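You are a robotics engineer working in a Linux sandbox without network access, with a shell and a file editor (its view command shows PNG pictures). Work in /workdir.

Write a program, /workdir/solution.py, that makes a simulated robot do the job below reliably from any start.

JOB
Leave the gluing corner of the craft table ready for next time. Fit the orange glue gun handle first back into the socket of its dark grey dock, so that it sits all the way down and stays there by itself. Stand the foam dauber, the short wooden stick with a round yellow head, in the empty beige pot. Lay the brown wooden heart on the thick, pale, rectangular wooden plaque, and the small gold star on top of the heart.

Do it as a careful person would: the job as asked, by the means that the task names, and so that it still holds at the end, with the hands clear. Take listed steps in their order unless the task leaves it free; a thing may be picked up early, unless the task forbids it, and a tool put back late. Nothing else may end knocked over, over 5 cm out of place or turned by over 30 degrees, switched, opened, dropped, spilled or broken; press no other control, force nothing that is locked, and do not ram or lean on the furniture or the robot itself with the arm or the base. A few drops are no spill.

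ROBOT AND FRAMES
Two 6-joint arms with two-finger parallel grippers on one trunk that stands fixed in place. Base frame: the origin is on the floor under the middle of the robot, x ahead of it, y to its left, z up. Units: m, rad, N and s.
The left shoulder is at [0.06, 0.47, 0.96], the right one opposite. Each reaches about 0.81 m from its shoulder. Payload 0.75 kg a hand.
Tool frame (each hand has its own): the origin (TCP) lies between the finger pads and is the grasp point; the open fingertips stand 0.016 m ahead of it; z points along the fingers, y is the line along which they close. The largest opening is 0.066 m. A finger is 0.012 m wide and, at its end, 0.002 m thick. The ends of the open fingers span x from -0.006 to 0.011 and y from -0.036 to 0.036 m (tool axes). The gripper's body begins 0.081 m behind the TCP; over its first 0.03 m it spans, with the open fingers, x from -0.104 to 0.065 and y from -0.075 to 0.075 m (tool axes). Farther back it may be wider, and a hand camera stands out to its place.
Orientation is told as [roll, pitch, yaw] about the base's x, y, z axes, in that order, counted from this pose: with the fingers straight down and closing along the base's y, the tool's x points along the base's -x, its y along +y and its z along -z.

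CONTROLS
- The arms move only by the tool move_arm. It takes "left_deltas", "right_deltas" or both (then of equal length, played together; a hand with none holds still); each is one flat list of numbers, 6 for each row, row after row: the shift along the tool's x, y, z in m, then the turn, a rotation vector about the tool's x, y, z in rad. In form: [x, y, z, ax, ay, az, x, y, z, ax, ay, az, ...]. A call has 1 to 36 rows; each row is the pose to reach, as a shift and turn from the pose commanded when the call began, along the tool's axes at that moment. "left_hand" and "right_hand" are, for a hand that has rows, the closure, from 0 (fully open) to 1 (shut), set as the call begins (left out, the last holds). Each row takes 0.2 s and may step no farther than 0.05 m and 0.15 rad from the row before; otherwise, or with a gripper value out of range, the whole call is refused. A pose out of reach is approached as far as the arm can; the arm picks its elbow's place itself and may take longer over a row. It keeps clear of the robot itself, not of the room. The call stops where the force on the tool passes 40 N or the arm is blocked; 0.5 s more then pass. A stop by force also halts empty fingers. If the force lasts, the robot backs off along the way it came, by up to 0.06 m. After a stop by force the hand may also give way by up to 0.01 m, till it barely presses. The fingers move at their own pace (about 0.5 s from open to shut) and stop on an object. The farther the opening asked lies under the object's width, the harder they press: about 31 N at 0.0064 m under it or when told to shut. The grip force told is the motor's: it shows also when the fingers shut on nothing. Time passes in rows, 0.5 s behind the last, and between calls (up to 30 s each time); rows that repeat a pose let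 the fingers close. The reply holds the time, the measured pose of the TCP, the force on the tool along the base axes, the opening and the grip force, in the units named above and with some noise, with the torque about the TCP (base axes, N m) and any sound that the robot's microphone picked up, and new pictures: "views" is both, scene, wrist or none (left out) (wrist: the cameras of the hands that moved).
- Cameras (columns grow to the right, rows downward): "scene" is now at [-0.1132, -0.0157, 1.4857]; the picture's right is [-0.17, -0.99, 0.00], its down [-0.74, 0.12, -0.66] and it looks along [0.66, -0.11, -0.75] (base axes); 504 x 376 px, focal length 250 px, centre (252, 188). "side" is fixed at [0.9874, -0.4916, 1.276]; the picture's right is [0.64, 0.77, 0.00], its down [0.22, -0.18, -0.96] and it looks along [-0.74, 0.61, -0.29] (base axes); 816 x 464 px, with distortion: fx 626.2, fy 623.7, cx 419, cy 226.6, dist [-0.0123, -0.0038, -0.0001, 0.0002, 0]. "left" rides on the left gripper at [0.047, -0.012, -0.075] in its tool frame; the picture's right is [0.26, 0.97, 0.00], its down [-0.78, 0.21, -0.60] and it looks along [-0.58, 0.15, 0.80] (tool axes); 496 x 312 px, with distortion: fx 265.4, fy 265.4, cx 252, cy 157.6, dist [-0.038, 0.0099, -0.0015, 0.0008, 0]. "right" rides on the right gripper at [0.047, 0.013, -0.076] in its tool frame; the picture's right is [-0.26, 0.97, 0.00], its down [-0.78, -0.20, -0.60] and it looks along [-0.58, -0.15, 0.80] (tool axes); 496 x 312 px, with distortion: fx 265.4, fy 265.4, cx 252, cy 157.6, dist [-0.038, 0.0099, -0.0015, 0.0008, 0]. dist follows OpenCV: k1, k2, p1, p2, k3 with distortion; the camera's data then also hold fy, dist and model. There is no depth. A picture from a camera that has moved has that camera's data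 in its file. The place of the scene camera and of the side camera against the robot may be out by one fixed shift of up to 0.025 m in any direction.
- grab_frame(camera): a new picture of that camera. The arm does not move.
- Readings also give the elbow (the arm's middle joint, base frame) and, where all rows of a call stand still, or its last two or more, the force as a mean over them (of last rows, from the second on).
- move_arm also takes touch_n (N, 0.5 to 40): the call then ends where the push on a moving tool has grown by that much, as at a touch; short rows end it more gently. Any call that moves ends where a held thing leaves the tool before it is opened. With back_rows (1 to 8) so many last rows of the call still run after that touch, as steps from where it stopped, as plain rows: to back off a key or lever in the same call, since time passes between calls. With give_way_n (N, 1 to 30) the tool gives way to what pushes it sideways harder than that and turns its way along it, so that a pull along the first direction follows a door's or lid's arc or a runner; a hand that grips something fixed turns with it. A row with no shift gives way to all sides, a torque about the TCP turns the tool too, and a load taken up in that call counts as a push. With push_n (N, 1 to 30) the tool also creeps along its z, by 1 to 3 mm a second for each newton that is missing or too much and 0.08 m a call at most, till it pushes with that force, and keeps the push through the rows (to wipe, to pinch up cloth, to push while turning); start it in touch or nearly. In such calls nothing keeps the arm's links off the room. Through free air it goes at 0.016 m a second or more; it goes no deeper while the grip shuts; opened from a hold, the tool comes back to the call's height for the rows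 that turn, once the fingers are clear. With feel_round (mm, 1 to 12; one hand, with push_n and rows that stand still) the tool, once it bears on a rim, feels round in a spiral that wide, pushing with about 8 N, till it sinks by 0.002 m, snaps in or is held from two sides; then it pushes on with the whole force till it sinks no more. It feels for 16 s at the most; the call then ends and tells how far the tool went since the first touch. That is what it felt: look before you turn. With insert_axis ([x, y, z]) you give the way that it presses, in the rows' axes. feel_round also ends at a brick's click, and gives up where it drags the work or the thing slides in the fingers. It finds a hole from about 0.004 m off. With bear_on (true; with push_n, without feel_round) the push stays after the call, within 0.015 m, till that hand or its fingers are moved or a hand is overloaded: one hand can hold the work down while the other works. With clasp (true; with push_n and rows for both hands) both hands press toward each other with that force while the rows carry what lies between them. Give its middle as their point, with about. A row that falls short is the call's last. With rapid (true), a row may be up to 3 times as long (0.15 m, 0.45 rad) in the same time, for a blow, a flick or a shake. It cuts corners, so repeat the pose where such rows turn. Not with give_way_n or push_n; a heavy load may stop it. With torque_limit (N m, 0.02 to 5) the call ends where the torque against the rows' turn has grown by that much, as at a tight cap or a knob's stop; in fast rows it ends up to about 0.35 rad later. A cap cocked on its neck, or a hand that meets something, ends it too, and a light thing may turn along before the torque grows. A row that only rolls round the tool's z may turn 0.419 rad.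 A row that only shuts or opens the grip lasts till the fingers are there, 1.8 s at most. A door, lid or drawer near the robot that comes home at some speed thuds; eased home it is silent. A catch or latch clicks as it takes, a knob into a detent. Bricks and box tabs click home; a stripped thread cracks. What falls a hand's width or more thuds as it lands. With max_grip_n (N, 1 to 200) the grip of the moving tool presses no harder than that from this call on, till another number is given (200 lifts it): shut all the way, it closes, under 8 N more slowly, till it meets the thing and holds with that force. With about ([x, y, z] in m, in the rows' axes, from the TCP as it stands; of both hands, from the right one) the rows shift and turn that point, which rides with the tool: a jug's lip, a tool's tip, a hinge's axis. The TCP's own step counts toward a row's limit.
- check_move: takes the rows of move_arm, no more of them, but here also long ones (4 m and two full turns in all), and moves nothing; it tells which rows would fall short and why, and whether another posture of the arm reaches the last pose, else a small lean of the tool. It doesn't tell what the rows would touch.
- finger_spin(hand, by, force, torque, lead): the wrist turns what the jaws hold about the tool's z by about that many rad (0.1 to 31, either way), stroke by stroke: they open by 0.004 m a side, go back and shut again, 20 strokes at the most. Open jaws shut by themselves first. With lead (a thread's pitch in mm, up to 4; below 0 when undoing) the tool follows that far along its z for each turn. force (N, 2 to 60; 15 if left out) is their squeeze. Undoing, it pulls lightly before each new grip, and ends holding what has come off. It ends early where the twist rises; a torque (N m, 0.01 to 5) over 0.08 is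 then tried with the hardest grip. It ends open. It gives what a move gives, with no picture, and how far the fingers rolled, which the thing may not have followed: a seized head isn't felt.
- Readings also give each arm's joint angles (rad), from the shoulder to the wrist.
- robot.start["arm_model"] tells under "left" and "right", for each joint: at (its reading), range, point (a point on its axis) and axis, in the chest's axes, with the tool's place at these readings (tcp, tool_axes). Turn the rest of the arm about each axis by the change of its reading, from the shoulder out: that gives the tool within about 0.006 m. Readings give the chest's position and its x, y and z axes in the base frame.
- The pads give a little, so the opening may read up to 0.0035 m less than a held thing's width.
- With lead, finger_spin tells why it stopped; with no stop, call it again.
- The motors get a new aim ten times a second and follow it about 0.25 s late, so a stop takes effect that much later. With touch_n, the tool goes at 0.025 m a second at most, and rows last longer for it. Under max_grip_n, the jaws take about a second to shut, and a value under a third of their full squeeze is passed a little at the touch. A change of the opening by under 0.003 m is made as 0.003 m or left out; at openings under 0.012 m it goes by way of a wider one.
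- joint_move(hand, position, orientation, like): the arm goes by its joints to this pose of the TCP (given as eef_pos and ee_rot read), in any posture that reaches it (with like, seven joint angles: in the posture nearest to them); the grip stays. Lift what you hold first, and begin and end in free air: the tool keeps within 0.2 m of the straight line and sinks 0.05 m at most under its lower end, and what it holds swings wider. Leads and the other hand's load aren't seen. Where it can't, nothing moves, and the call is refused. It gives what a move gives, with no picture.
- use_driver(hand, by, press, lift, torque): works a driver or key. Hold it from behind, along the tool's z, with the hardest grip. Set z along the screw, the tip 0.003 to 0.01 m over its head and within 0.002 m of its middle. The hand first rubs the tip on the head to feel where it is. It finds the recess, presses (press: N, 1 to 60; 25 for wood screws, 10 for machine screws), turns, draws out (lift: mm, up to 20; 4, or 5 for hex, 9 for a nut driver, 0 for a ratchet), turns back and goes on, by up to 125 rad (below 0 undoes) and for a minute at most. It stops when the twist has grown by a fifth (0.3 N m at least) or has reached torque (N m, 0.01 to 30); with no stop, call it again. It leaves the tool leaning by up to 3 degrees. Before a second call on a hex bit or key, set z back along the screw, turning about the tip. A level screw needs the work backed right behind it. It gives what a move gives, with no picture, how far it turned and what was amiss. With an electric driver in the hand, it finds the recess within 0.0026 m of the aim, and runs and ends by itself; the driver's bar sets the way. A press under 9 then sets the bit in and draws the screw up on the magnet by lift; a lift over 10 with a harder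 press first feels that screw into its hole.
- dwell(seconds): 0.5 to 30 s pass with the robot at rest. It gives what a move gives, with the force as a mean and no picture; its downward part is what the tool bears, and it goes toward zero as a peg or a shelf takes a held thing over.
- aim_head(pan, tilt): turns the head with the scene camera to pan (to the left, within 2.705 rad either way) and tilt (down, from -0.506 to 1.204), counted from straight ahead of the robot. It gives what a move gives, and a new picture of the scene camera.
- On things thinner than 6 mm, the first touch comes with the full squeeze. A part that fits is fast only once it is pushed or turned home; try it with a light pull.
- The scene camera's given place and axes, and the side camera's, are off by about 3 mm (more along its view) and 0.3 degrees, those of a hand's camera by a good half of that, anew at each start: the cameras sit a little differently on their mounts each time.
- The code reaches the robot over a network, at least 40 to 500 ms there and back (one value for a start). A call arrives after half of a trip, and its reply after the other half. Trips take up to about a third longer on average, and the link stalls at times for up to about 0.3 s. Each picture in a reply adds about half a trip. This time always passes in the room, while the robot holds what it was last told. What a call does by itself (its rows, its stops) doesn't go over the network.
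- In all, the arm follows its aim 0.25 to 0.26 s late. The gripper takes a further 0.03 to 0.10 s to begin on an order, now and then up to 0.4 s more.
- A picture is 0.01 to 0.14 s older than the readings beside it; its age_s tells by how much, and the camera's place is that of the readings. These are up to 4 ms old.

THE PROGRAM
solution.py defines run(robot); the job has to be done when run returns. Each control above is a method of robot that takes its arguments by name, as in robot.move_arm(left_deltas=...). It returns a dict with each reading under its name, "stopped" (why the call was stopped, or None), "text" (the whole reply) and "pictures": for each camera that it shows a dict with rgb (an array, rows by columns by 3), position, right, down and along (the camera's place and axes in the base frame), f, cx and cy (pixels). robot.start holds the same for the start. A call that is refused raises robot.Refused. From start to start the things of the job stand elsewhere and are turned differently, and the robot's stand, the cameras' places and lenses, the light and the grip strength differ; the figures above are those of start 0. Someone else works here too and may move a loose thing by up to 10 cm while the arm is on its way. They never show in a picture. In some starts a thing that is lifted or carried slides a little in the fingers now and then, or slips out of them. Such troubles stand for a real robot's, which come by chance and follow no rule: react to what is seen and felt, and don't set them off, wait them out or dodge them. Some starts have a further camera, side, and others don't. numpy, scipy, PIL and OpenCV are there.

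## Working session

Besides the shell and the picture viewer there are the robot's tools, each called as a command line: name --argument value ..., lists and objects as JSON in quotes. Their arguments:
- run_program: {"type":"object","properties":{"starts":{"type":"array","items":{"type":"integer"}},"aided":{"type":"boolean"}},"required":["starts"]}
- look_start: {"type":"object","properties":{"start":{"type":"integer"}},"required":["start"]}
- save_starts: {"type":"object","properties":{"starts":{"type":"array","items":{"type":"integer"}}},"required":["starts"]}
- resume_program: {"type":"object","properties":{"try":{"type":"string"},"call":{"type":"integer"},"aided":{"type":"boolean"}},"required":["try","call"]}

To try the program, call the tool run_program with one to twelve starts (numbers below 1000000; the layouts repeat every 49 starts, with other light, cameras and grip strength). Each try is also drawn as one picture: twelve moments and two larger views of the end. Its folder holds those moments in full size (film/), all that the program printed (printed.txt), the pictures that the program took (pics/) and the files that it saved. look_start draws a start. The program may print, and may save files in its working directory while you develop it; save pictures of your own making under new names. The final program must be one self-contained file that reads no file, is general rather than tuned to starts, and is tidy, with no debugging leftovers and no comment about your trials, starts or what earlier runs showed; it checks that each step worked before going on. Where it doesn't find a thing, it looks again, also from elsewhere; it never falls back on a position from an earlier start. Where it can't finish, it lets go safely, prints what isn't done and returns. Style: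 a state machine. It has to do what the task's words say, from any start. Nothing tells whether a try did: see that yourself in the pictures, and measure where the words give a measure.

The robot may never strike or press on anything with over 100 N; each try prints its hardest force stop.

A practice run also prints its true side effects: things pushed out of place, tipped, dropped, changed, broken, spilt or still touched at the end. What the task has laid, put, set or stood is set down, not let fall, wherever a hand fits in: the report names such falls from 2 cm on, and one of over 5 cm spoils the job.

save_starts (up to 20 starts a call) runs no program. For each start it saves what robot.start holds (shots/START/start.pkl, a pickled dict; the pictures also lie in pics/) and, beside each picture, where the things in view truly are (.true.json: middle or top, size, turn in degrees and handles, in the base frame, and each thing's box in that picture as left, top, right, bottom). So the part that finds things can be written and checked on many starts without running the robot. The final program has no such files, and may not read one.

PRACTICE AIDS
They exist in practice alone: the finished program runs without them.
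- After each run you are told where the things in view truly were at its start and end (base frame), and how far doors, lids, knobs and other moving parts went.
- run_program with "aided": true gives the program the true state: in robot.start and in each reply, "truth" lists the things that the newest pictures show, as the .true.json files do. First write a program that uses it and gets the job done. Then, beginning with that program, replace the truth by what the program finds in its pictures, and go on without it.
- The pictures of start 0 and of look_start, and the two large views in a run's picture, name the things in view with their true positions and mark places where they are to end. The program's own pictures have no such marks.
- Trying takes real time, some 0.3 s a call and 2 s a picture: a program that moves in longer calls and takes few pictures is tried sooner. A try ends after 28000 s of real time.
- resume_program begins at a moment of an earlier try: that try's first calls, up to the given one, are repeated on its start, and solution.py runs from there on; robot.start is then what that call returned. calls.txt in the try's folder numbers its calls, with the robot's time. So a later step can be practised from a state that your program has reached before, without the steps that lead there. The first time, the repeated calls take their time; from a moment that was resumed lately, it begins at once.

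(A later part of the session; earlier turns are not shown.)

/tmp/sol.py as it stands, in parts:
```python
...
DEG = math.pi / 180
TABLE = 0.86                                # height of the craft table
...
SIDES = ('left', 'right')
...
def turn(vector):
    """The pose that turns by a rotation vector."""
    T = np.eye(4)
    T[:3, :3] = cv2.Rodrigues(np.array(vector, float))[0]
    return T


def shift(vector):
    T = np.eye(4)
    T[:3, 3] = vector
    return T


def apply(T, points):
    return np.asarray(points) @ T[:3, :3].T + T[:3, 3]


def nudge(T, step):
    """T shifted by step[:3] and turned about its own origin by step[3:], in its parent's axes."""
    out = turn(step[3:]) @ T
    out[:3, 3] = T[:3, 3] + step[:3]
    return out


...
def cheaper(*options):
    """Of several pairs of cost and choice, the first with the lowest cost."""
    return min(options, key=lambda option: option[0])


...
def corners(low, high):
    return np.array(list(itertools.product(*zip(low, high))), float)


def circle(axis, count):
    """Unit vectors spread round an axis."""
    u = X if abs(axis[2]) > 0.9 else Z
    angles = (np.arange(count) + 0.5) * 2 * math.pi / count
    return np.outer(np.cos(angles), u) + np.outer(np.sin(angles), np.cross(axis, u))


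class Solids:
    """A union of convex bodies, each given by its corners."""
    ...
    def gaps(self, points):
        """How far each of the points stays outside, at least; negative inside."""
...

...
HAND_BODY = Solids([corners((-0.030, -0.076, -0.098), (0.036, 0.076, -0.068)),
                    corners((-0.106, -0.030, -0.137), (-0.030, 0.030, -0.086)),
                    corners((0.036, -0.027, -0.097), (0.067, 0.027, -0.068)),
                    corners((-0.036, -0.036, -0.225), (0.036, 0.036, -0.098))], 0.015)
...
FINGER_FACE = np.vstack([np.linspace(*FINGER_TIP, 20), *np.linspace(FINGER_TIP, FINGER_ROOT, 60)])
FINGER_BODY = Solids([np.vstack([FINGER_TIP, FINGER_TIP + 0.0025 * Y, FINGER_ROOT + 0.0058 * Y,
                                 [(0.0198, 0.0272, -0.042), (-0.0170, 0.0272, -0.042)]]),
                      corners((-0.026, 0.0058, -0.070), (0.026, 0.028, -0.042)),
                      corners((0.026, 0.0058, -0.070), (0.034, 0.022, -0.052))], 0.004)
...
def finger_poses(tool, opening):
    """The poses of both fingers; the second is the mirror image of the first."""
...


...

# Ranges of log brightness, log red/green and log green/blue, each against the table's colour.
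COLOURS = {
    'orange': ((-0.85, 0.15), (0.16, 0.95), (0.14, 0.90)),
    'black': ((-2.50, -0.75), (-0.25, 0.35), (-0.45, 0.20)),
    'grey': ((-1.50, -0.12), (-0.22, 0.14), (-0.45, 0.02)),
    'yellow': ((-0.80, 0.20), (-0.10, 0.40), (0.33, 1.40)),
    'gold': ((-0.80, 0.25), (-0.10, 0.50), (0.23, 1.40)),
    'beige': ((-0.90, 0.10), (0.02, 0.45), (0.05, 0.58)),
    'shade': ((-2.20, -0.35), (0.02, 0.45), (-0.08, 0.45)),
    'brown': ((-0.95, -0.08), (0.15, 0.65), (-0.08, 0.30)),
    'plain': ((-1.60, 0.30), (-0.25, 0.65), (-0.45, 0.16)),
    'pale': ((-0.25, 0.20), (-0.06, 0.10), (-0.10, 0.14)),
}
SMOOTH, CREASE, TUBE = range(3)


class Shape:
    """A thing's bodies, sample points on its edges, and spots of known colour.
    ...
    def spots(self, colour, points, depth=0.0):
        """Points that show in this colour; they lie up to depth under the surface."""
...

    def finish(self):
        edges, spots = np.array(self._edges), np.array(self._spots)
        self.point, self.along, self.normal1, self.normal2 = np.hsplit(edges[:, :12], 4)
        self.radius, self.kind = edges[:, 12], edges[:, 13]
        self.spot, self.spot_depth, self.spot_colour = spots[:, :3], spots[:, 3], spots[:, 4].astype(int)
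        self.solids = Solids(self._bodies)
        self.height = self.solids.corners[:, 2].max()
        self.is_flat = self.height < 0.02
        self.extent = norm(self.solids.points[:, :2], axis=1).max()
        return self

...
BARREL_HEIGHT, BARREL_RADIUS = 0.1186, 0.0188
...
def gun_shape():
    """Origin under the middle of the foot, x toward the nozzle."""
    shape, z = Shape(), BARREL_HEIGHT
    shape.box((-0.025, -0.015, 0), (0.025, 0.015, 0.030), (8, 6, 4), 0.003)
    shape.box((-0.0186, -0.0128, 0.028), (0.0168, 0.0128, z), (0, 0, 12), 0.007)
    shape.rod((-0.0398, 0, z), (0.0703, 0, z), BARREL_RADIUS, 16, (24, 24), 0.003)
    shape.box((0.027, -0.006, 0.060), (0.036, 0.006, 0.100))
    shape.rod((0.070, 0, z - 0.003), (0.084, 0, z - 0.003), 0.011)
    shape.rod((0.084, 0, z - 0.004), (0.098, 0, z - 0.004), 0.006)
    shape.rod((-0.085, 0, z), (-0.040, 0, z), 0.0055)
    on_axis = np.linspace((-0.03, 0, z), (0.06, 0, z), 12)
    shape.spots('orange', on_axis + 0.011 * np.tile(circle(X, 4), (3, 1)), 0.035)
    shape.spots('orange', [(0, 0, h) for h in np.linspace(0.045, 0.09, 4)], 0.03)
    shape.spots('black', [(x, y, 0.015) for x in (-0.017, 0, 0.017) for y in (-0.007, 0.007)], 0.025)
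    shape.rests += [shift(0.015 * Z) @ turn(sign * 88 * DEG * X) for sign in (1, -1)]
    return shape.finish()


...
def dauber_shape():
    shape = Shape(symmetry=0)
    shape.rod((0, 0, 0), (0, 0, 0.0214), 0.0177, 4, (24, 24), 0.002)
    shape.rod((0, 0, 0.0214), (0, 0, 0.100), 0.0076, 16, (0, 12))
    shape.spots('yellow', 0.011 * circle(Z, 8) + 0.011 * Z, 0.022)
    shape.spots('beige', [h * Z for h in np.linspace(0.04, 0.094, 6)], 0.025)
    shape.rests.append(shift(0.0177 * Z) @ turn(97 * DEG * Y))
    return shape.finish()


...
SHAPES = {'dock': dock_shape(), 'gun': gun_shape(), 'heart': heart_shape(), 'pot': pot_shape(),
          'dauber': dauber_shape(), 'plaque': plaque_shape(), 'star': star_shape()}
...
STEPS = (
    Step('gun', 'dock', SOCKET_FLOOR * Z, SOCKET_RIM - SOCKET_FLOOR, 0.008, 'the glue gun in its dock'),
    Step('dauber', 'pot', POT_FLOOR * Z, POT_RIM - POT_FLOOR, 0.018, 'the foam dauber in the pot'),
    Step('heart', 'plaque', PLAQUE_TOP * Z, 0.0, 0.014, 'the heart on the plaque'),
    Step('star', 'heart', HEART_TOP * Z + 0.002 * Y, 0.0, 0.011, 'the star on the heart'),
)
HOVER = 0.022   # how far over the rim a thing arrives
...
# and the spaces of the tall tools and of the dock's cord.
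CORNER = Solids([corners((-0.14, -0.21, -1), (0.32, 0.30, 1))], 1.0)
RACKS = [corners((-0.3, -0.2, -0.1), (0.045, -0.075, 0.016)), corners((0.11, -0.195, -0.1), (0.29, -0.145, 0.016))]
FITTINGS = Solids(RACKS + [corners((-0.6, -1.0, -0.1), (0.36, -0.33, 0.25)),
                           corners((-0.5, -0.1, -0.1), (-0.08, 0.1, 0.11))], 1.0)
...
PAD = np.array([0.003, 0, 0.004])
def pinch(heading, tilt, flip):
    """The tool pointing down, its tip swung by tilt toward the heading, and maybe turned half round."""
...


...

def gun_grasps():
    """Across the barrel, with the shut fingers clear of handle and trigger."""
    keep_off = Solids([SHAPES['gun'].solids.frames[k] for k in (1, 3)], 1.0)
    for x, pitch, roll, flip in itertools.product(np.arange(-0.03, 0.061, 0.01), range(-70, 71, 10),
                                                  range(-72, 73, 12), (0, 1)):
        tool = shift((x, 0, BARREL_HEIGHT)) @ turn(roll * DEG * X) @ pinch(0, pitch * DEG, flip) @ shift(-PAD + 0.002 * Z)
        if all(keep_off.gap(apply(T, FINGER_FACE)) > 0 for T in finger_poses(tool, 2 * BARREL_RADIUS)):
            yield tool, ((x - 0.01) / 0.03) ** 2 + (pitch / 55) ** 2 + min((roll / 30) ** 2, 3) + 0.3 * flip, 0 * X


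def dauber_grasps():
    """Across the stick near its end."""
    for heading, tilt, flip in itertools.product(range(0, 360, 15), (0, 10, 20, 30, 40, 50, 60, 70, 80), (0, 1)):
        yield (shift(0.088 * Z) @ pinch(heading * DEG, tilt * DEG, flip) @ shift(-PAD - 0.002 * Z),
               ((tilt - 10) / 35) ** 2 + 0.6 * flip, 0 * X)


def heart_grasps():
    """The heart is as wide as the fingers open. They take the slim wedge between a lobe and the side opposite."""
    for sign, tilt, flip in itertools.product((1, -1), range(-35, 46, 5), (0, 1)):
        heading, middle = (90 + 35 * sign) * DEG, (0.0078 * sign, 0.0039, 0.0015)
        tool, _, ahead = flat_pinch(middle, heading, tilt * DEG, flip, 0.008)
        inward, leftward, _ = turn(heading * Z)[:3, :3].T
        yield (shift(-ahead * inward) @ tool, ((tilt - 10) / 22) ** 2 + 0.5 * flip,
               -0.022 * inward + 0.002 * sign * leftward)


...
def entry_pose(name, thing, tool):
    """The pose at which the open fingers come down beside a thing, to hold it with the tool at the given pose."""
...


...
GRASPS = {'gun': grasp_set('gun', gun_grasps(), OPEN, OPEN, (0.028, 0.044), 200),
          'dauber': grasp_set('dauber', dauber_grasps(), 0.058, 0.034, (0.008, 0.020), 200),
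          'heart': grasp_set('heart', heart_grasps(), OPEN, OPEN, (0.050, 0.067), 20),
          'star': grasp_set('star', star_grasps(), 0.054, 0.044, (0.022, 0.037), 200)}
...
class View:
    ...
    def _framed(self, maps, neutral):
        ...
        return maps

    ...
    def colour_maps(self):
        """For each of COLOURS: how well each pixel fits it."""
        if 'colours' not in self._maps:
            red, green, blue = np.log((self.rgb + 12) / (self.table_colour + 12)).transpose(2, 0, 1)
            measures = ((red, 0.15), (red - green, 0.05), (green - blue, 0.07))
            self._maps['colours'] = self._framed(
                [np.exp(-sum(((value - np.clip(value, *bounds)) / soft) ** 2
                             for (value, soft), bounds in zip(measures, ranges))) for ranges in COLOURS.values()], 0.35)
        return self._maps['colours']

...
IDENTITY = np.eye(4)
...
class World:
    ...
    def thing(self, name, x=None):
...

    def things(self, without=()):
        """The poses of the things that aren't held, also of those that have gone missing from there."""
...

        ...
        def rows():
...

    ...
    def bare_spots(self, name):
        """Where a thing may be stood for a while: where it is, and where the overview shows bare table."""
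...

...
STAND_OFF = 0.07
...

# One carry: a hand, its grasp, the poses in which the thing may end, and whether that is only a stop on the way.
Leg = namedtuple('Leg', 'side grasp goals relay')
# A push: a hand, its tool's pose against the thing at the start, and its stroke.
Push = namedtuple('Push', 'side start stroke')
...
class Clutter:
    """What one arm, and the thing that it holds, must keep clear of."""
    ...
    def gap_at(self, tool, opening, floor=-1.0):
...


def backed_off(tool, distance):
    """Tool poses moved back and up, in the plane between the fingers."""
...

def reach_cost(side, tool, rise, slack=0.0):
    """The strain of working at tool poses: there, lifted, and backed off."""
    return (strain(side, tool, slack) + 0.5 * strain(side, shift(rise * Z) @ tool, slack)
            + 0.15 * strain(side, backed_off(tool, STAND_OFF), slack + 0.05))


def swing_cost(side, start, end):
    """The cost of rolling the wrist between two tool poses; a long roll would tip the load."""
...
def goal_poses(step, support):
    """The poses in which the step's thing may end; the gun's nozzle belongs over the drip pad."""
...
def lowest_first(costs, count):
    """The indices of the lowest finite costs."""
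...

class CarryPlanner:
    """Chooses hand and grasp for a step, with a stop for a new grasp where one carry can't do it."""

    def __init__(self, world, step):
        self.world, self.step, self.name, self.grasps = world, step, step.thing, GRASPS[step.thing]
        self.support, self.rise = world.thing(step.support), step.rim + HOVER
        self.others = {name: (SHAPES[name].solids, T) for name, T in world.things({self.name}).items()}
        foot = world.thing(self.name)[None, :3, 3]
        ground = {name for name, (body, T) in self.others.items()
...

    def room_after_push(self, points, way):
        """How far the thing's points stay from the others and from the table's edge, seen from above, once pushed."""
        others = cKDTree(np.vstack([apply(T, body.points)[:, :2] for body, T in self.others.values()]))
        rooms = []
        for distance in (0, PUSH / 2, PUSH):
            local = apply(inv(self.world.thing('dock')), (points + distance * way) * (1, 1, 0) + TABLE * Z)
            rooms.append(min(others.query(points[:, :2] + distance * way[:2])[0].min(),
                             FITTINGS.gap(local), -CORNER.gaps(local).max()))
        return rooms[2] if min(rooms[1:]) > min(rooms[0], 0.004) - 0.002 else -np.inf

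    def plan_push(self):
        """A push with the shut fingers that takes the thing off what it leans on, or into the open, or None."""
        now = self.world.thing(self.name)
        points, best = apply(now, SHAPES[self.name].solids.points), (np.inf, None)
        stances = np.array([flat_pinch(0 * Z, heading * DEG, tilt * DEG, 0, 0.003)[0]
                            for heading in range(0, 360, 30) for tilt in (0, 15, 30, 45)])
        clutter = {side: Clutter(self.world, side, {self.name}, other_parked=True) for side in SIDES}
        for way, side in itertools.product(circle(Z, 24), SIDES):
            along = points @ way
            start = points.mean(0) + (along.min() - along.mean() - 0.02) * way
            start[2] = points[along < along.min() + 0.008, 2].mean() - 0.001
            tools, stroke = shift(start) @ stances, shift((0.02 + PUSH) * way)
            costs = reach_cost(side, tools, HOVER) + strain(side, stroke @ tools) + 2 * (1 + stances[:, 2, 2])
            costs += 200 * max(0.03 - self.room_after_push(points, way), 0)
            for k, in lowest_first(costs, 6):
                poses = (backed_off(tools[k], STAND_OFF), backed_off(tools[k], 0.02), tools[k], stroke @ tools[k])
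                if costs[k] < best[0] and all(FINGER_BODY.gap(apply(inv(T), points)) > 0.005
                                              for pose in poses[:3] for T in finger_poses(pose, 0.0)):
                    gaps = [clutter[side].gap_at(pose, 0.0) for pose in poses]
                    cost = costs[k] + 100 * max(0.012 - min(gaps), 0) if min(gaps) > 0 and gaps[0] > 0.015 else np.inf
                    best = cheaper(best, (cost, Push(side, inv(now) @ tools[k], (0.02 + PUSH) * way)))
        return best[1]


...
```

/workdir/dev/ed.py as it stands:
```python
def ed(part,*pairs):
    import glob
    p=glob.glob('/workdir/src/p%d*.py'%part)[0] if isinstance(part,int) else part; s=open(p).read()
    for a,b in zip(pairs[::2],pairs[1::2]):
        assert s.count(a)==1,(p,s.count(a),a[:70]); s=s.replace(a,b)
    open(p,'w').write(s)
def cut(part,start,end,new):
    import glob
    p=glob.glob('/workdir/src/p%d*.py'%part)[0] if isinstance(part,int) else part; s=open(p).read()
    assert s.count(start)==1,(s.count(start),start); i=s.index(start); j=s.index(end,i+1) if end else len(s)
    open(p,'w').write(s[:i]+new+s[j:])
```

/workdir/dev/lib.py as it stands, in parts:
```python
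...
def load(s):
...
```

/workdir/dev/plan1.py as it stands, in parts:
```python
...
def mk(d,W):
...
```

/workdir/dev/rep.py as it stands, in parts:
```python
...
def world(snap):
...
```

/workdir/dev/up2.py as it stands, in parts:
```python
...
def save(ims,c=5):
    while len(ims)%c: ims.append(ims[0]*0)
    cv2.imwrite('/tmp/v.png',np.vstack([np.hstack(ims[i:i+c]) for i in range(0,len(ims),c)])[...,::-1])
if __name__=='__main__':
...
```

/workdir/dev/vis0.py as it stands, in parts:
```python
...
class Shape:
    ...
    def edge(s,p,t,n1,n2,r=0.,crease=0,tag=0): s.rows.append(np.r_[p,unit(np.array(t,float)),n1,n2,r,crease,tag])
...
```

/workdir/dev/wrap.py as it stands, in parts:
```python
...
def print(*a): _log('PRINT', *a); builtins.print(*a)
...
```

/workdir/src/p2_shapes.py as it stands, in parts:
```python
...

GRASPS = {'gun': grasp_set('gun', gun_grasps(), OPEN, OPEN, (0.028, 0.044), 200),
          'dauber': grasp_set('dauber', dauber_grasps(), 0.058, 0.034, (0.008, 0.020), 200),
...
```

```bash
cd /workdir/dev; cp -r ../src /tmp/src_016; cat > /tmp/e.py <<'E'
from ed import *
cut(2,"# Ranges of log brightness","SMOOTH, CREASE",'''# Ranges of log brightness, log red/green and log green/blue, each against the table's colour.
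# A second set of ranges is for the look of a surface that mirrors the light.
BLACK, GREY = ((-2.50, -0.75), (-0.25, 0.35), (-0.45, 0.20)), ((-1.50, -0.12), (-0.22, 0.14), (-0.45, 0.02))
COLOURS = {
    'orange': [((-0.85, 0.15), (0.16, 0.95), (0.14, 0.90)), ((0.05, 0.30), (0.08, 0.20), (0.14, 0.40))],
    'gold': [((-0.90, 0.25), (-0.10, 0.60), (0.23, 1.40)), ((0.12, 0.30), (-0.20, -0.05), (-0.25, -0.05))],
    'dark': [BLACK, GREY],
    'black': [BLACK],
    'grey': [GREY],
    'yellow': [((-0.80, 0.20), (-0.10, 0.40), (0.33, 1.40))],
    'beige': [((-0.90, 0.10), (0.02, 0.45), (0.05, 0.58))],
    'shade': [((-2.20, -0.35), (0.02, 0.45), (-0.08, 0.45))],
    'brown': [((-0.95, -0.08), (0.15, 0.65), (-0.08, 0.30))],
    'plain': [((-1.60, 0.30), (-0.25, 0.65), (-0.45, 0.16))],
    'pale': [((-0.25, 0.20), (-0.06, 0.10), (-0.10, 0.14))],
}
''')
ed(2,"shape.spots('black', [(x, y, 0.015)","shape.spots('dark', [(x, y, 0.015)",
"shift(0.0177 * Z) @ turn(97 * DEG * Y)","shift(0.0203 * Z) @ turn(97.4 * DEG * Y)",
"        self.is_flat = self.height < 0.02\n","        self.middle = self.solids.points.mean(0)\n        self.is_flat = self.height < 0.02\n",
)
cut(2,"def gun_grasps():","def heart_grasps",'''def gun_grasps():
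    """Across the barrel, with the shut fingers clear of handle and trigger; or across the handle under the trigger."""
    keep_off = Solids([SHAPES['gun'].solids.frames[k] for k in (1, 3)], 1.0)
    rolls = [sign * roll for roll in (12, 24, 36, 48, 60, 72, 78, 84, 90, 102) for sign in (1, -1)]
    for x, pitch, roll, flip in itertools.product(np.arange(-0.03, 0.061, 0.01), range(-70, 71, 10), [0, *rolls], (0, 1)):
        tool = shift((x, 0, BARREL_HEIGHT)) @ turn(roll * DEG * X) @ pinch(0, pitch * DEG, flip) @ shift(-PAD + 0.002 * Z)
        if all(keep_off.gap(apply(T, FINGER_FACE)) > 0 for T in finger_poses(tool, 2 * BARREL_RADIUS)):
            yield tool, ((x - 0.01) / 0.03) ** 2 + (pitch / 55) ** 2 + min((roll / 30) ** 2, 3) + 0.3 * flip, 0 * X
    for heading, tilt, height, flip in itertools.product((90, -90), range(30, 151, 10), (0.042, 0.046, 0.05), (0, 1)):
        tool = shift((-0.001, 0, height)) @ pinch(heading * DEG, tilt * DEG, flip) @ shift(-PAD - 0.003 * Z)
        if SHAPES['gun'].solids.gap(apply(tool @ shift(0.033 * tool[0, 1] * Y), FINGER_FACE)) > 0.004:
            yield tool, 6 + ((tilt - 90) / 45) ** 2 - 100 * (height - 0.042) + 0.3 * flip, 0 * X


def dauber_grasps():
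    """Across the stick near its end; less deep, or nearer the head, for a dauber that lies on the table."""
    for heading, tilt, flip in itertools.product(range(0, 360, 15), range(0, 141, 10), (0, 1)):
        tool, cost = pinch(heading * DEG, tilt * DEG, flip) @ shift(-PAD), min(((tilt - 10) / 35) ** 2, 4) + 0.6 * flip
        if tilt <= 80:
            yield shift(0.088 * Z) @ tool @ shift(-0.002 * Z), cost, 0 * X
        if tilt >= 30:
            yield shift(0.088 * Z) @ tool @ shift(-0.006 * Z), cost + 1, 0 * X
            yield shift(0.055 * Z) @ tool @ shift(-0.005 * Z), cost + 1, 0 * X


''')
cut(3,"            self._maps['colours'] = self._framed(","        return self._maps['colours']",'''
            def fit(ranges):
                return np.exp(-sum(((value - np.clip(value, *bounds)) / soft) ** 2
                                   for (value, soft), bounds in zip(measures, ranges)))

            self._maps['colours'] = self._framed([np.max([*map(fit, looks)], 0) for looks in COLOURS.values()], 0.35)
''')
cut(5,"class CarryPlanner:","    def room_after_push",'''class Ends:
    """Poses in which a leg may end, and the least that it costs to go on from each.

    The full cost of going on takes long to work out; that is done by check, when it is first asked for.
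    """

    def __init__(self, poses, onward=0.0, check=None):
        self.poses, self.onward, self.check = poses, onward + np.zeros(len(poses)), check
        self.unchecked = np.full(len(poses), check is not None)

    def cost(self, k):
        if self.unchecked[k]:
            self.onward[k], self.unchecked[k] = self.check(k), False
        return self.onward[k]


class CarryPlanner:
    """Chooses hand and grasp for a step, with stops on the table for a new grasp where one carry can't do it."""

    def __init__(self, world, step):
        self.world, self.step, self.name = world, step, step.thing
        self.shape, self.grasps, self.now = SHAPES[step.thing], GRASPS[step.thing], world.thing(step.thing)
        self.support, self.rise = world.thing(step.support), step.rim + HOVER
        self.others = {name: (SHAPES[name].solids, T) for name, T in world.things({self.name}).items()}
        ground = {name for name, (body, T) in self.others.items()
                  if name == step.support or body.gap(apply(inv(T) @ self.now, self.shape.solids.points)) < 0.003}
        self.ground_points = np.vstack([apply(T, body.points) for body, T in map(self.others.get, ground)])
        self.clutter = {side: Clutter(world, side, ground | {self.name}, other_parked=True, loaded=False) for side in SIDES}

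    def crowding(self, side, thing, tool, opening, least=0.005):
        """The cost of having little room round the hand at a thing's place; infinite if it would touch."""
        gap, own = 1.0, apply(thing, self.shape.solids.points)
        rests_on = self.ground_points[self.ground_points[:, 2] > own[:, 2].min() + 0.004]
        entry = entry_pose(self.name, thing, tool)
        for pose in (tool, *(backed_off(entry, distance) for distance in (0.004, 0.015, 0.035, STAND_OFF))):
            parts = [(FINGER_BODY, T) for T in finger_poses(pose, opening)] + [(HAND_BODY, pose)]
            gap = min(gap, self.clutter[side].gap_at(pose, opening),
                      *(body.gap(apply(inv(T), rests_on)) + 0.003 for body, T in parts))
            if gap < least or pose is not tool and min(body.gap(apply(inv(T), own)) for body, T in parts) < 0.001:
                return np.inf
        return (max(0.025 - gap, 0) / 0.011) ** 2

    def effort(self, side, tools, start=None, slack=0.0):
        """The cost of working at tool poses, coming from the start; infinite where the hand would be in the table."""
        costs = np.full(tools.shape[:-2], np.inf)
        clear = clears_table(tools, self.grasps.opening, slack / 20)
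        costs[clear] = reach_cost(side, tools[clear], self.rise, slack)
        return costs if start is None else costs + swing_cost(side, start, tools)

    def best_end(self, side, grasp, ends, opening, start=None, least=0.005, slack=0.0):
        """The cost and the pose of the easiest of the ends for a thing that is held in this grasp."""
        costs, best = self.effort(side, ends.poses @ grasp, start, slack), (np.inf, None)
        for k, in lowest_first(costs + ends.onward, 20):
            if costs[k] + ends.onward[k] < best[0] and costs[k] + ends.cost(k) < best[0]:
                room = self.crowding(side, ends.poses[k], ends.poses[k] @ grasp, opening, least)
                best = cheaper(best, (costs[k] + ends.cost(k) + room, ends.poses[k]))
        return best

    def estimates(self, side, costs, ends, start=None):
        """The costs of the grasps, each with that of the easiest among a sample of the ends."""
        usable, sample = np.isfinite(costs), np.flatnonzero(np.isfinite(ends.onward))
        sample, grasps = sample[::len(sample) // 400 + 1], self.grasps.poses[usable]
        efforts = self.effort(side, ends.poses[sample, None] @ grasps, None if start is None else start @ grasps)
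        totals = costs.copy()
        totals[usable] += (efforts + ends.onward[sample, None]).min(0, initial=np.inf)
        return totals

    def first_leg(self, costs, ends, relay):
        """The cost and the leg of the easiest carry from where the thing is to one of the ends."""
        picks, best = self.now @ self.grasps.poses, (np.inf, None)
        for side in SIDES:
            pick, tried = costs[side] + self.effort(side, picks), 0
            estimates = self.estimates(side, pick, ends, self.now)
            for k, in lowest_first(estimates, 400):
                if estimates[k] >= best[0] or tried == 30:
                    break
                cost, grasp = pick[k] + self.crowding(side, self.now, picks[k], self.grasps.opening), self.grasps.poses[k]
                if cost < best[0]:
                    onward, end = self.best_end(side, grasp, ends, self.grasps.release, picks[k])
                    best, tried = cheaper(best, (cost + onward, Leg(side, grasp, end if relay else None))), tried + 1
        return best

    def is_free(self, stop):
        """Whether the thing has room in this pose on the table."""
        points = apply(stop, self.shape.solids.corners)
        local = apply(inv(self.world.thing('dock')), points)
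        return (CORNER.gaps(local).max() < -0.01 and FITTINGS.gap(local) > 0.015
                and all(min(body.gap(apply(inv(T), points)), self.shape.solids.gap(apply(inv(stop) @ T, body.points))) > 0.015
                        for body, T in self.others.values() if norm(T[:3, 3] - stop[:3, 3]) < 0.3))

    def free_stops(self, rest):
        """Poses on the bare table in which the thing rests this way; one from which it could fall off costs more."""
        centred = shift(-apply(rest, self.shape.middle) * (rest[2, 2] < 0.9) * (1, 1, 0)) @ rest
        poses = [shift(spot) @ turn(yaw * DEG * Z) @ centred
                 for spot in self.world.bare_spots(self.name) for yaw in range(0, 360, 15)]
        poses = np.array([pose for pose in poses if self.is_free(pose)]).reshape(-1, 4, 4)
        local = apply(inv(self.world.thing('dock')), poses[:, :3, 3])
        return Ends(poses, (np.maximum(self.shape.height + 0.015 - (TABLE_EDGES - local[:, :2]).min(1), 0) / 0.035) ** 2)

    def stops_before(self, costs, ends, rest):
        """The stops in which the thing rests this way, with the costs of a leg from each to one of the ends."""
        stops, options = self.free_stops(rest), []
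        usable = clears_table(shift(TABLE * Z) @ rest @ self.grasps.poses, self.grasps.opening)
        for side in SIDES:
            estimates = self.estimates(side, np.where(usable, costs[side], np.inf), ends)
            tried = ((k, costs[side][k] + self.best_end(side, self.grasps.poses[k], ends, self.grasps.release)[0])
                     for k, in lowest_first(estimates, 150))
            options += itertools.islice(((side, self.grasps.poses[k], cost) for k, cost in tried if cost < np.inf), 40)
        table = np.array([stops.onward + RELAY_COST + cost + self.effort(side, stops.poses @ grasp)
                          for side, grasp, cost in options]).reshape(len(options), len(stops.poses))

        def check(s):
            stop = stops.poses[s]
            return min(table[k, s] + self.crowding(options[k][0], stop, stop @ options[k][1], self.grasps.opening)
                       for k, in lowest_first(table[:, s], 4))

        return Ends(stops.poses, table.min(0, initial=np.inf), check)

    def plan(self, shunned=()):
        """The next leg, or None; shunned lists hands and grasps that have failed.

        The last stop is an upright one; a thing that lies may first be laid down anew, on the same side.
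        """
        costs = {side: self.grasps.costs.copy() for side in SIDES}
        for side, grasp in shunned:
            costs[side] += 2.0 * (norm(self.grasps.poses[:, :3, :3] - grasp[:3, :3], axis=(1, 2)) < 0.5)
        ends = Ends(goal_poses(self.step, self.support))
        best = self.first_leg(costs, ends, relay=False)
        rest = max(self.shape.rests, key=lambda pose: pose[2, :3] @ self.now[2, :3])
        for rest, good_enough in ((IDENTITY, 6), (rest, 25)):
            if best[0] > good_enough:
                ends = self.stops_before(costs, ends, rest)
                best = cheaper(best, self.first_leg(costs, ends, relay=True))
        return best[1]

    def best_stop(self, side, grasp, origin):
        """A place on the table for a held thing that can't go on in this grasp; failing that, where it came from."""
        for rest in self.shape.rests:
            stop = self.best_end(side, grasp, self.free_stops(rest), self.grasps.release, self.world.tool(side), slack=0.04)[1]
            if stop is not None:
                return stop
        return origin

''')
ed(5,'''# One carry: a hand, its grasp, the poses in which the thing may end, and whether that is only a stop on the way.
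Leg = namedtuple('Leg', 'side grasp goals relay')
''','''# One carry: a hand, its grasp, and the thing's pose at a stop on the table, or None if it goes to its place.
Leg = namedtuple('Leg', 'side grasp stop')
RELAY_COST = 2.0
''',
"def reach_cost(side",'''def clears_table(tools, opening, slack=0.0):
    """Whether the open hand is above the table at tool poses; the fingertips may brush it."""
    points = np.vstack([*(apply(T, FINGER_BODY.corners[:8]) for T in finger_poses(IDENTITY, opening)), HAND_BODY.corners[:24]])
    return (tools[..., 2, :3] @ points.T).min(-1) + tools[..., 2, 3] > TABLE - 0.002 - slack


def reach_cost(side''',
"        now = self.world.thing(self.name)\n        points, best = apply(now, SHAPES[self.name].solids.points), (np.inf, None)","        points, best = apply(self.now, self.shape.solids.points), (np.inf, None)",
"Push(side, inv(now) @ tools[k]","Push(side, inv(self.now) @ tools[k]")
ed(2,"CORNER = Solids([corners((-0.14, -0.21, -1), (0.32, 0.30, 1))], 1.0)","TABLE_EDGES = np.array([0.32, 0.30])\nCORNER = Solids([corners((-0.14, -0.21, -1), (*TABLE_EDGES, 1))], 1.0)")
E
PYTHONPATH=.:$PYTHONPATH python /tmp/e.py; cat > plan4.py <<'E'
# planner coverage: plan4.py STEP mode(up|lie) stride per
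from plan1 import *
k=int(sys.argv[1]); step=STEPS[k]; mode=sys.argv[2]; rng=np.random.default_rng(int(os.environ.get('R',1))); out=Counter(); bad=[]; ts=[]; edge=[]
for s in range(int(os.environ.get('F',0)),40,int(sys.argv[3])):
    d,W0=load(s)
    if len(W0)<7: continue
    for st in STEPS[:k]: W0[st.thing]=W0[st.support]@shift(st.seat)
    for j in range(int(sys.argv[4])):
        W=dict(W0); sh=SHAPES[step.thing]
        if mode=='lie' or j:
            for _ in range(300):
                a=rng.uniform(0,7)
                if mode=='lie':
                    u=rng.uniform(0,1)**2; p=W0[step.thing][:3,3]*(1-u)+W0[step.support][:3,3]*u+rng.normal(0,.04,3); p[2]=TABLE
                    W[step.thing]=shift(p)@turn(a*Z)@sh.rests[rng.integers(1,len(sh.rests))]
                else: W[step.thing]=nudge(W0[step.thing],np.r_[rng.uniform(.03,.1)*np.array([math.cos(a),math.sin(a)]),0,0,0,rng.uniform(-.4,.4)])
                if clear(W,step.thing,.004 if mode=='lie' else .012): break
            else: continue
        r=''; W1=dict(W); info=[]
        for i in range(5):
            t=time.time(); P=CarryPlanner(mk(d,W),step); leg=P.plan(); ts.append(time.time()-t)
            if leg is None:
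                r+='x' if P.plan_push() is None else 'p'; break
            r+=leg.side[0].upper() if W[step.thing][2,2]>.9 else leg.side[0]
            if leg.stop is None: break
            W[step.thing]=leg.stop; L=apply(inv(W['dock']),leg.stop[:3,3]); edge.append((TABLE_EDGES-L[:2]).min()); info.append(round(edge[-1]*100))
        out[r]+=1; m=apply(W1[step.thing],sh.middle)
        if r[-1] in 'xp' or len(r)>3 or os.environ.get('V'): print(s,r,info,m[:2],'axis',W1[step.thing][:2,2].round(1),'%.0fs'%ts[-1],flush=True); bad.append((s,W1))
print(dict(out),'time',np.percentile(ts,[50,90,100]).round(1),'edge',np.percentile(edge or [0],[0,10,50]))
pickle.dump(bad,open('/tmp/bad_%s_%s.pkl'%(k,mode),'wb'))
E
python - <<'E'
from lib import *
import time
for n,g in GRASPS.items():
    print(n,len(g.poses),[int(clears_table(shift(TABLE*Z)@r@g.poses,g.opening).sum()) for r in SHAPES[n].rests], (g.costs>5.9).sum())
g=GRASPS['gun']; print([(T[:3,3].round(3).tolist(),round(math.acos(-T[2,2])/DEG)) for T in g.poses if T[2,3]<.08 and T[1,2]>0][:60:2])
E
(V=1 timeout 500 python plan4.py 0 up 4 1 > /tmp/a.txt 2>&1 &) ; V=1 timeout 500 python plan4.py 0 lie 4 1; cat /tmp/a.txt
```

```text
gun 1841 [1791, 121, 121] 306
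dauber 1536 [960, 44] 0
heart 68 [68] 0
star 340 [340] 60
[([-0.001, -0.006, 0.046], 80), ([-0.001, -0.007, 0.045], 90), ([-0.001, -0.007, 0.044], 100), ([-0.001, -0.007, 0.048], 100), ([-0.001, -0.008, 0.042], 110), ([-0.001, -0.008, 0.046], 110), ([-0.001, -0.008, 0.041], 120), ([-0.001, -0.008, 0.045], 120), ([-0.001, -0.007, 0.04], 130), ([-0.001, -0.007, 0.044], 130), ([-0.001, -0.007, 0.039], 140), ([-0.001, -0.007, 0.043], 140), ([-0.001, -0.001, 0.034], 150)]
0 rL [19] [ 0.555 -0.162] axis [-0.5 -0.9] 0s
4 rL [14] [ 0.566 -0.085] axis [ 0. -1.] 0s
8 rL [17] [ 0.617 -0.169] axis [-0. -1.] 0s
12 rR [15] [ 0.479 -0.271] axis [-0.5 -0.9] 0s
16 p [] [ 0.639 -0.072] axis [ 1.  -0.1] 12s
20 rrL [15, 12] [ 0.636 -0.111] axis [1.  0.1] 0s
24 rrLL [9, 12, 14] [ 0.61  -0.038] axis [-0.2  1. ] 0s
28 rL [14] [ 0.647 -0.148] axis [ 0.9 -0.5] 0s
32 x [] [ 0.636 -0.051] axis [ 0.9 -0.4] 11s
36 rR [15] [ 0.451 -0.262] axis [-1.  -0.1] 3s
{'rL': 4, 'rR': 2, 'p': 1, 'rrL': 1, 'rrLL': 1, 'x': 1} time [ 4.  12.4 21.3] edge [0.085 0.115 0.14 ]
0 RL [14] [ 0.57 -0.1 ] axis [0. 0.] 0s
4 RL [14] [ 0.57  -0.001] axis [0. 0.] 0s
8 RL [17] [ 0.57 -0.1 ] axis [0. 0.] 0s
12 R [] [ 0.509 -0.227] axis [0. 0.] 4s
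16 RL [14] [ 0.57 -0.05] axis [0. 0.] 0s
20 RL [14] [ 0.57 -0.1 ] axis [0. 0.] 0s
24 RL [17] [ 0.57 -0.05] axis [0. 0.] 0s
28 RL [15] [ 0.57  -0.101] axis [0. 0.] 0s
32 RLLLL [14, 14, 14, 14, 14] [ 0.57 -0.05] axis [0. 0.] 3s
36 R [] [ 0.509 -0.227] axis [0. 0.] 3s
{'RL': 7, 'R': 2, 'RLLLL': 1} time [3.2 5.4 6.4] edge [0.14 0.14 0.14]
```

```bash
cd /workdir/dev; cat > /tmp/e.py <<'E'
from ed import *
cut(5,"            tried = ((k, costs[side][k] + self.best_end(","        def check(s):",'''            tried = ((k, *self.best_end(side, self.grasps.poses[k], ends, self.grasps.release))
                     for k, in lowest_first(estimates, 150))
            for k, cost, end in itertools.islice((option for option in tried if option[1] < np.inf), 40):
                grasp = self.grasps.poses[k]
                options.append((side, grasp))
                rows.append(costs[side][k] + cost + self.effort(side, stops.poses @ grasp, end @ grasp))
        table = np.reshape(rows, (len(options), len(stops.poses))) + stops.onward + RELAY_COST

''')
ed(5,"stops, options = self.free_stops(rest), []","stops, options, rows = self.free_stops(rest), [], []")
E
PYTHONPATH=.:$PYTHONPATH python /tmp/e.py; cat > /tmp/d.py <<'E'
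from plan1 import *
for s,W in pickle.load(open('/tmp/bad_0_lie.pkl','rb')):
    if s not in (16,32,24): continue
    d,_=load(s); P=CarryPlanner(mk(d,W),STEPS[0]); g=P.grasps; picks=P.now@g.poses
    print(s,{n:W[n][:2,3].round(2).tolist() for n in W})
    for side in SIDES:
        e=P.effort(side,picks)+g.costs; ks=[k for k, in lowest_first(e,100)]
        c=[P.crowding(side,P.now,picks[k],g.opening) for k in ks]
        print(side,len(ks),[(round(e[k],1),round(x,1),round(math.acos(-picks[k][2,2])/DEG),g.poses[k][2,3]<.08) for k,x in zip(ks,c)][:5], np.isfinite(c).sum())
    costs={side:g.costs for side in SIDES}; ends=Ends(goal_poses(P.step,P.support)); rest=max(P.shape.rests,key=lambda p:p[2,:3]@P.now[2,:3])
    for r in (IDENTITY,rest):
        ends=P.stops_before(costs,ends,r); print(len(ends.poses),np.isfinite(ends.onward).sum(),ends.onward.min(),P.first_leg(costs,ends,True)[0])
E
PYTHONPATH=.:$PYTHONPATH python /tmp/d.py 2>&1 | sed 's/np.float64//g; s/np.True_/T/g; s/np.False_/F/g'
```

```text
16 {'gun': [0.54, -0.07], 'dock': [0.62, 0.1], 'dauber': [0.47, 0.0], 'pot': [0.37, 0.13], 'heart': [0.37, 0.02], 'plaque': [0.42, -0.15], 'star': [0.49, -0.1]}
left 0 [] 0
right 6 [((7.6), inf, 52, T), ((7.8), inf, 52, T), ((12.0), inf, 42, T), ((13.5), inf, 42, T), ((14.4), (2.5), 42, T)] 2
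619 193 3.249104977527713 inf
92 54 11.669020658568758 inf
24 {'gun': [0.62, -0.14], 'dock': [0.62, 0.1], 'dauber': [0.36, 0.12], 'pot': [0.4, 0.18], 'heart': [0.33, 0.0], 'plaque': [0.37, -0.14], 'star': [0.51, -0.06]}
left 0 [] 0
right 1 [((10.7), (0.7), 40, F)] 1
699 282 3.2063932895924587 inf
77 48 11.984028416487776 35.26577184425344
32 {'gun': [0.54, -0.02], 'dock': [0.62, 0.1], 'dauber': [0.32, 0.15], 'pot': [0.42, 0.14], 'heart': [0.41, -0.02], 'plaque': [0.38, -0.16], 'star': [0.5, -0.06]}
left 0 [] 0
right 0 [] 0
565 227 3.2491053309274336 inf
79 50 10.983021804893703 inf
```

```bash
cd /workdir/dev; cat > /tmp/e.py <<'E'
from ed import *
cut(2,"    for heading, tilt, height, flip in itertools.product((90, -90)","def dauber_grasps",'''    for heading, tilt, flip in itertools.product((90, -90), range(30, 156, 5), (0, 1)):
        tool, cost = pinch(heading * DEG, tilt * DEG, flip) @ shift(-PAD - 0.002 * Z), ((tilt - 90) / 45) ** 2 + 0.3 * flip
        yield shift(0.016 * Z) @ tool, cost + 7, 0 * X
        if tilt >= 80:
            yield shift((-0.001, 0, 0.045)) @ tool, cost + 5, 0 * X


''')
ed(2,'''or across the handle under the trigger."""''','''or across foot or lower handle."""''',
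"(0.028, 0.044), 200","(0.028, 0.054), 200")
ed(5,"CORNER.gaps(local).max() < -0.01 and FITTINGS.gap(local) > 0.015","CORNER.gaps(local).max() < 0 and FITTINGS.gap(local) > 0.008",
"body.points))) > 0.015\n","body.points))) > 0.008\n",
"points = apply(stop, self.shape.solids.corners)\n        local","points = apply(stop, self.shape.solids.points[::2])\n        local")
E
PYTHONPATH=.:$PYTHONPATH python /tmp/e.py; (F=1 timeout 560 python plan4.py 0 lie 3 2 > /tmp/a.txt 2>&1 &) ; timeout 560 python plan4.py 0 lie 3 2; cat /tmp/a.txt
```

```text
6 x [] [ 0.636 -0.052] axis [ 0.9 -0.4] 17s
18 p [] [0.608 0.023] axis [-0.1 -1. ] 12s
33 p [] [ 0.553 -0.008] axis [-0.9 -0.4] 8s
{'rL': 14, 'r': 4, 'rR': 2, 'x': 1, 'rLL': 1, 'p': 2, 'lrL': 1, 'lL': 1, 'rrL': 1, 'rlL': 1} time [ 2.3  9.6 17.2] edge [0.04 0.11 0.14]
7 p [] [ 0.537 -0.09 ] axis [-0.5 -0.9] 12s
7 p [] [ 0.639 -0.073] axis [ 1.  -0.1] 14s
16 x [] [ 0.636 -0.051] axis [ 0.9 -0.4] 10s
19 x [] [ 0.709 -0.101] axis [ 1.  -0.1] 14s
22 p [] [ 0.567 -0.073] axis [-1.  -0.1] 10s
{'rL': 16, 'p': 3, 'rrL': 2, 'l': 1, 'rR': 2, 'x': 2} time [ 2.2 10.6 14.2] edge [0.065 0.118 0.14 ]
```

```bash
cd /workdir/dev; cat > /tmp/d.py <<'E'
from plan1 import *
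import matplotlib; 
E
cat > /tmp/d.py <<'E'
from plan1 import *
ims=[]
for s,W in pickle.load(open(sys.argv[1],'rb')):
    d,_=load(s); P=CarryPlanner(mk(d,W),STEPS[int(sys.argv[2])]); g=P.grasps; picks=P.now@g.poses
    o=str(s)
    for side in SIDES:
        e=P.effort(side,picks)+g.costs; ks=[k for k, in lowest_first(e,100)]
        c=[P.crowding(side,P.now,picks[k],g.opening) for k in ks]
        o+=' %s %d ok %s'%(side,len(ks),[(int(g.poses[k][2,3]*100),round(math.acos(-picks[k][2,2])/DEG)) for k,x in zip(ks,c) if x<np.inf][:5])
    costs={side:g.costs for side in SIDES}; ends=Ends(goal_poses(P.step,P.support)); rest=max(P.shape.rests,key=lambda p:p[2,:3]@P.now[2,:3])
    for r in (IDENTITY,rest):
        ends=P.stops_before(costs,ends,r); o+=' | %d %d %.0f %.0f'%(len(ends.poses),np.isfinite(ends.onward).sum(),ends.onward.min(initial=99),P.first_leg(costs,ends,True)[0])
    print(o,flush=True); im=np.full((300,300,3),255,np.uint8)
    for n in W:
        for p in apply(W[n],SHAPES[n].solids.points): cv2.circle(im,(int(150-p[1]*600),int(300-(p[0]-.28)*600)),1,(0,0,255) if n==P.name else (90,90,90),-1)
    cv2.putText(im,str(s),(4,14),0,.5,(255,0,255),1); ims.append(im)
cv2.imwrite('/tmp/v.png',np.hstack(ims[:6]))
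E
cp /tmp/d.py why.py; python why.py /tmp/bad_0_lie.pkl 0
```

```text
6 left 5 ok [] right 0 ok [] | 1197 527 3 inf | 173 83 10 inf
18 left 2 ok [] right 0 ok [] | 1099 385 3 inf | 247 171 10 inf
33 left 26 ok [] right 0 ok [] | 1103 342 3 inf | 232 150 10 inf
```

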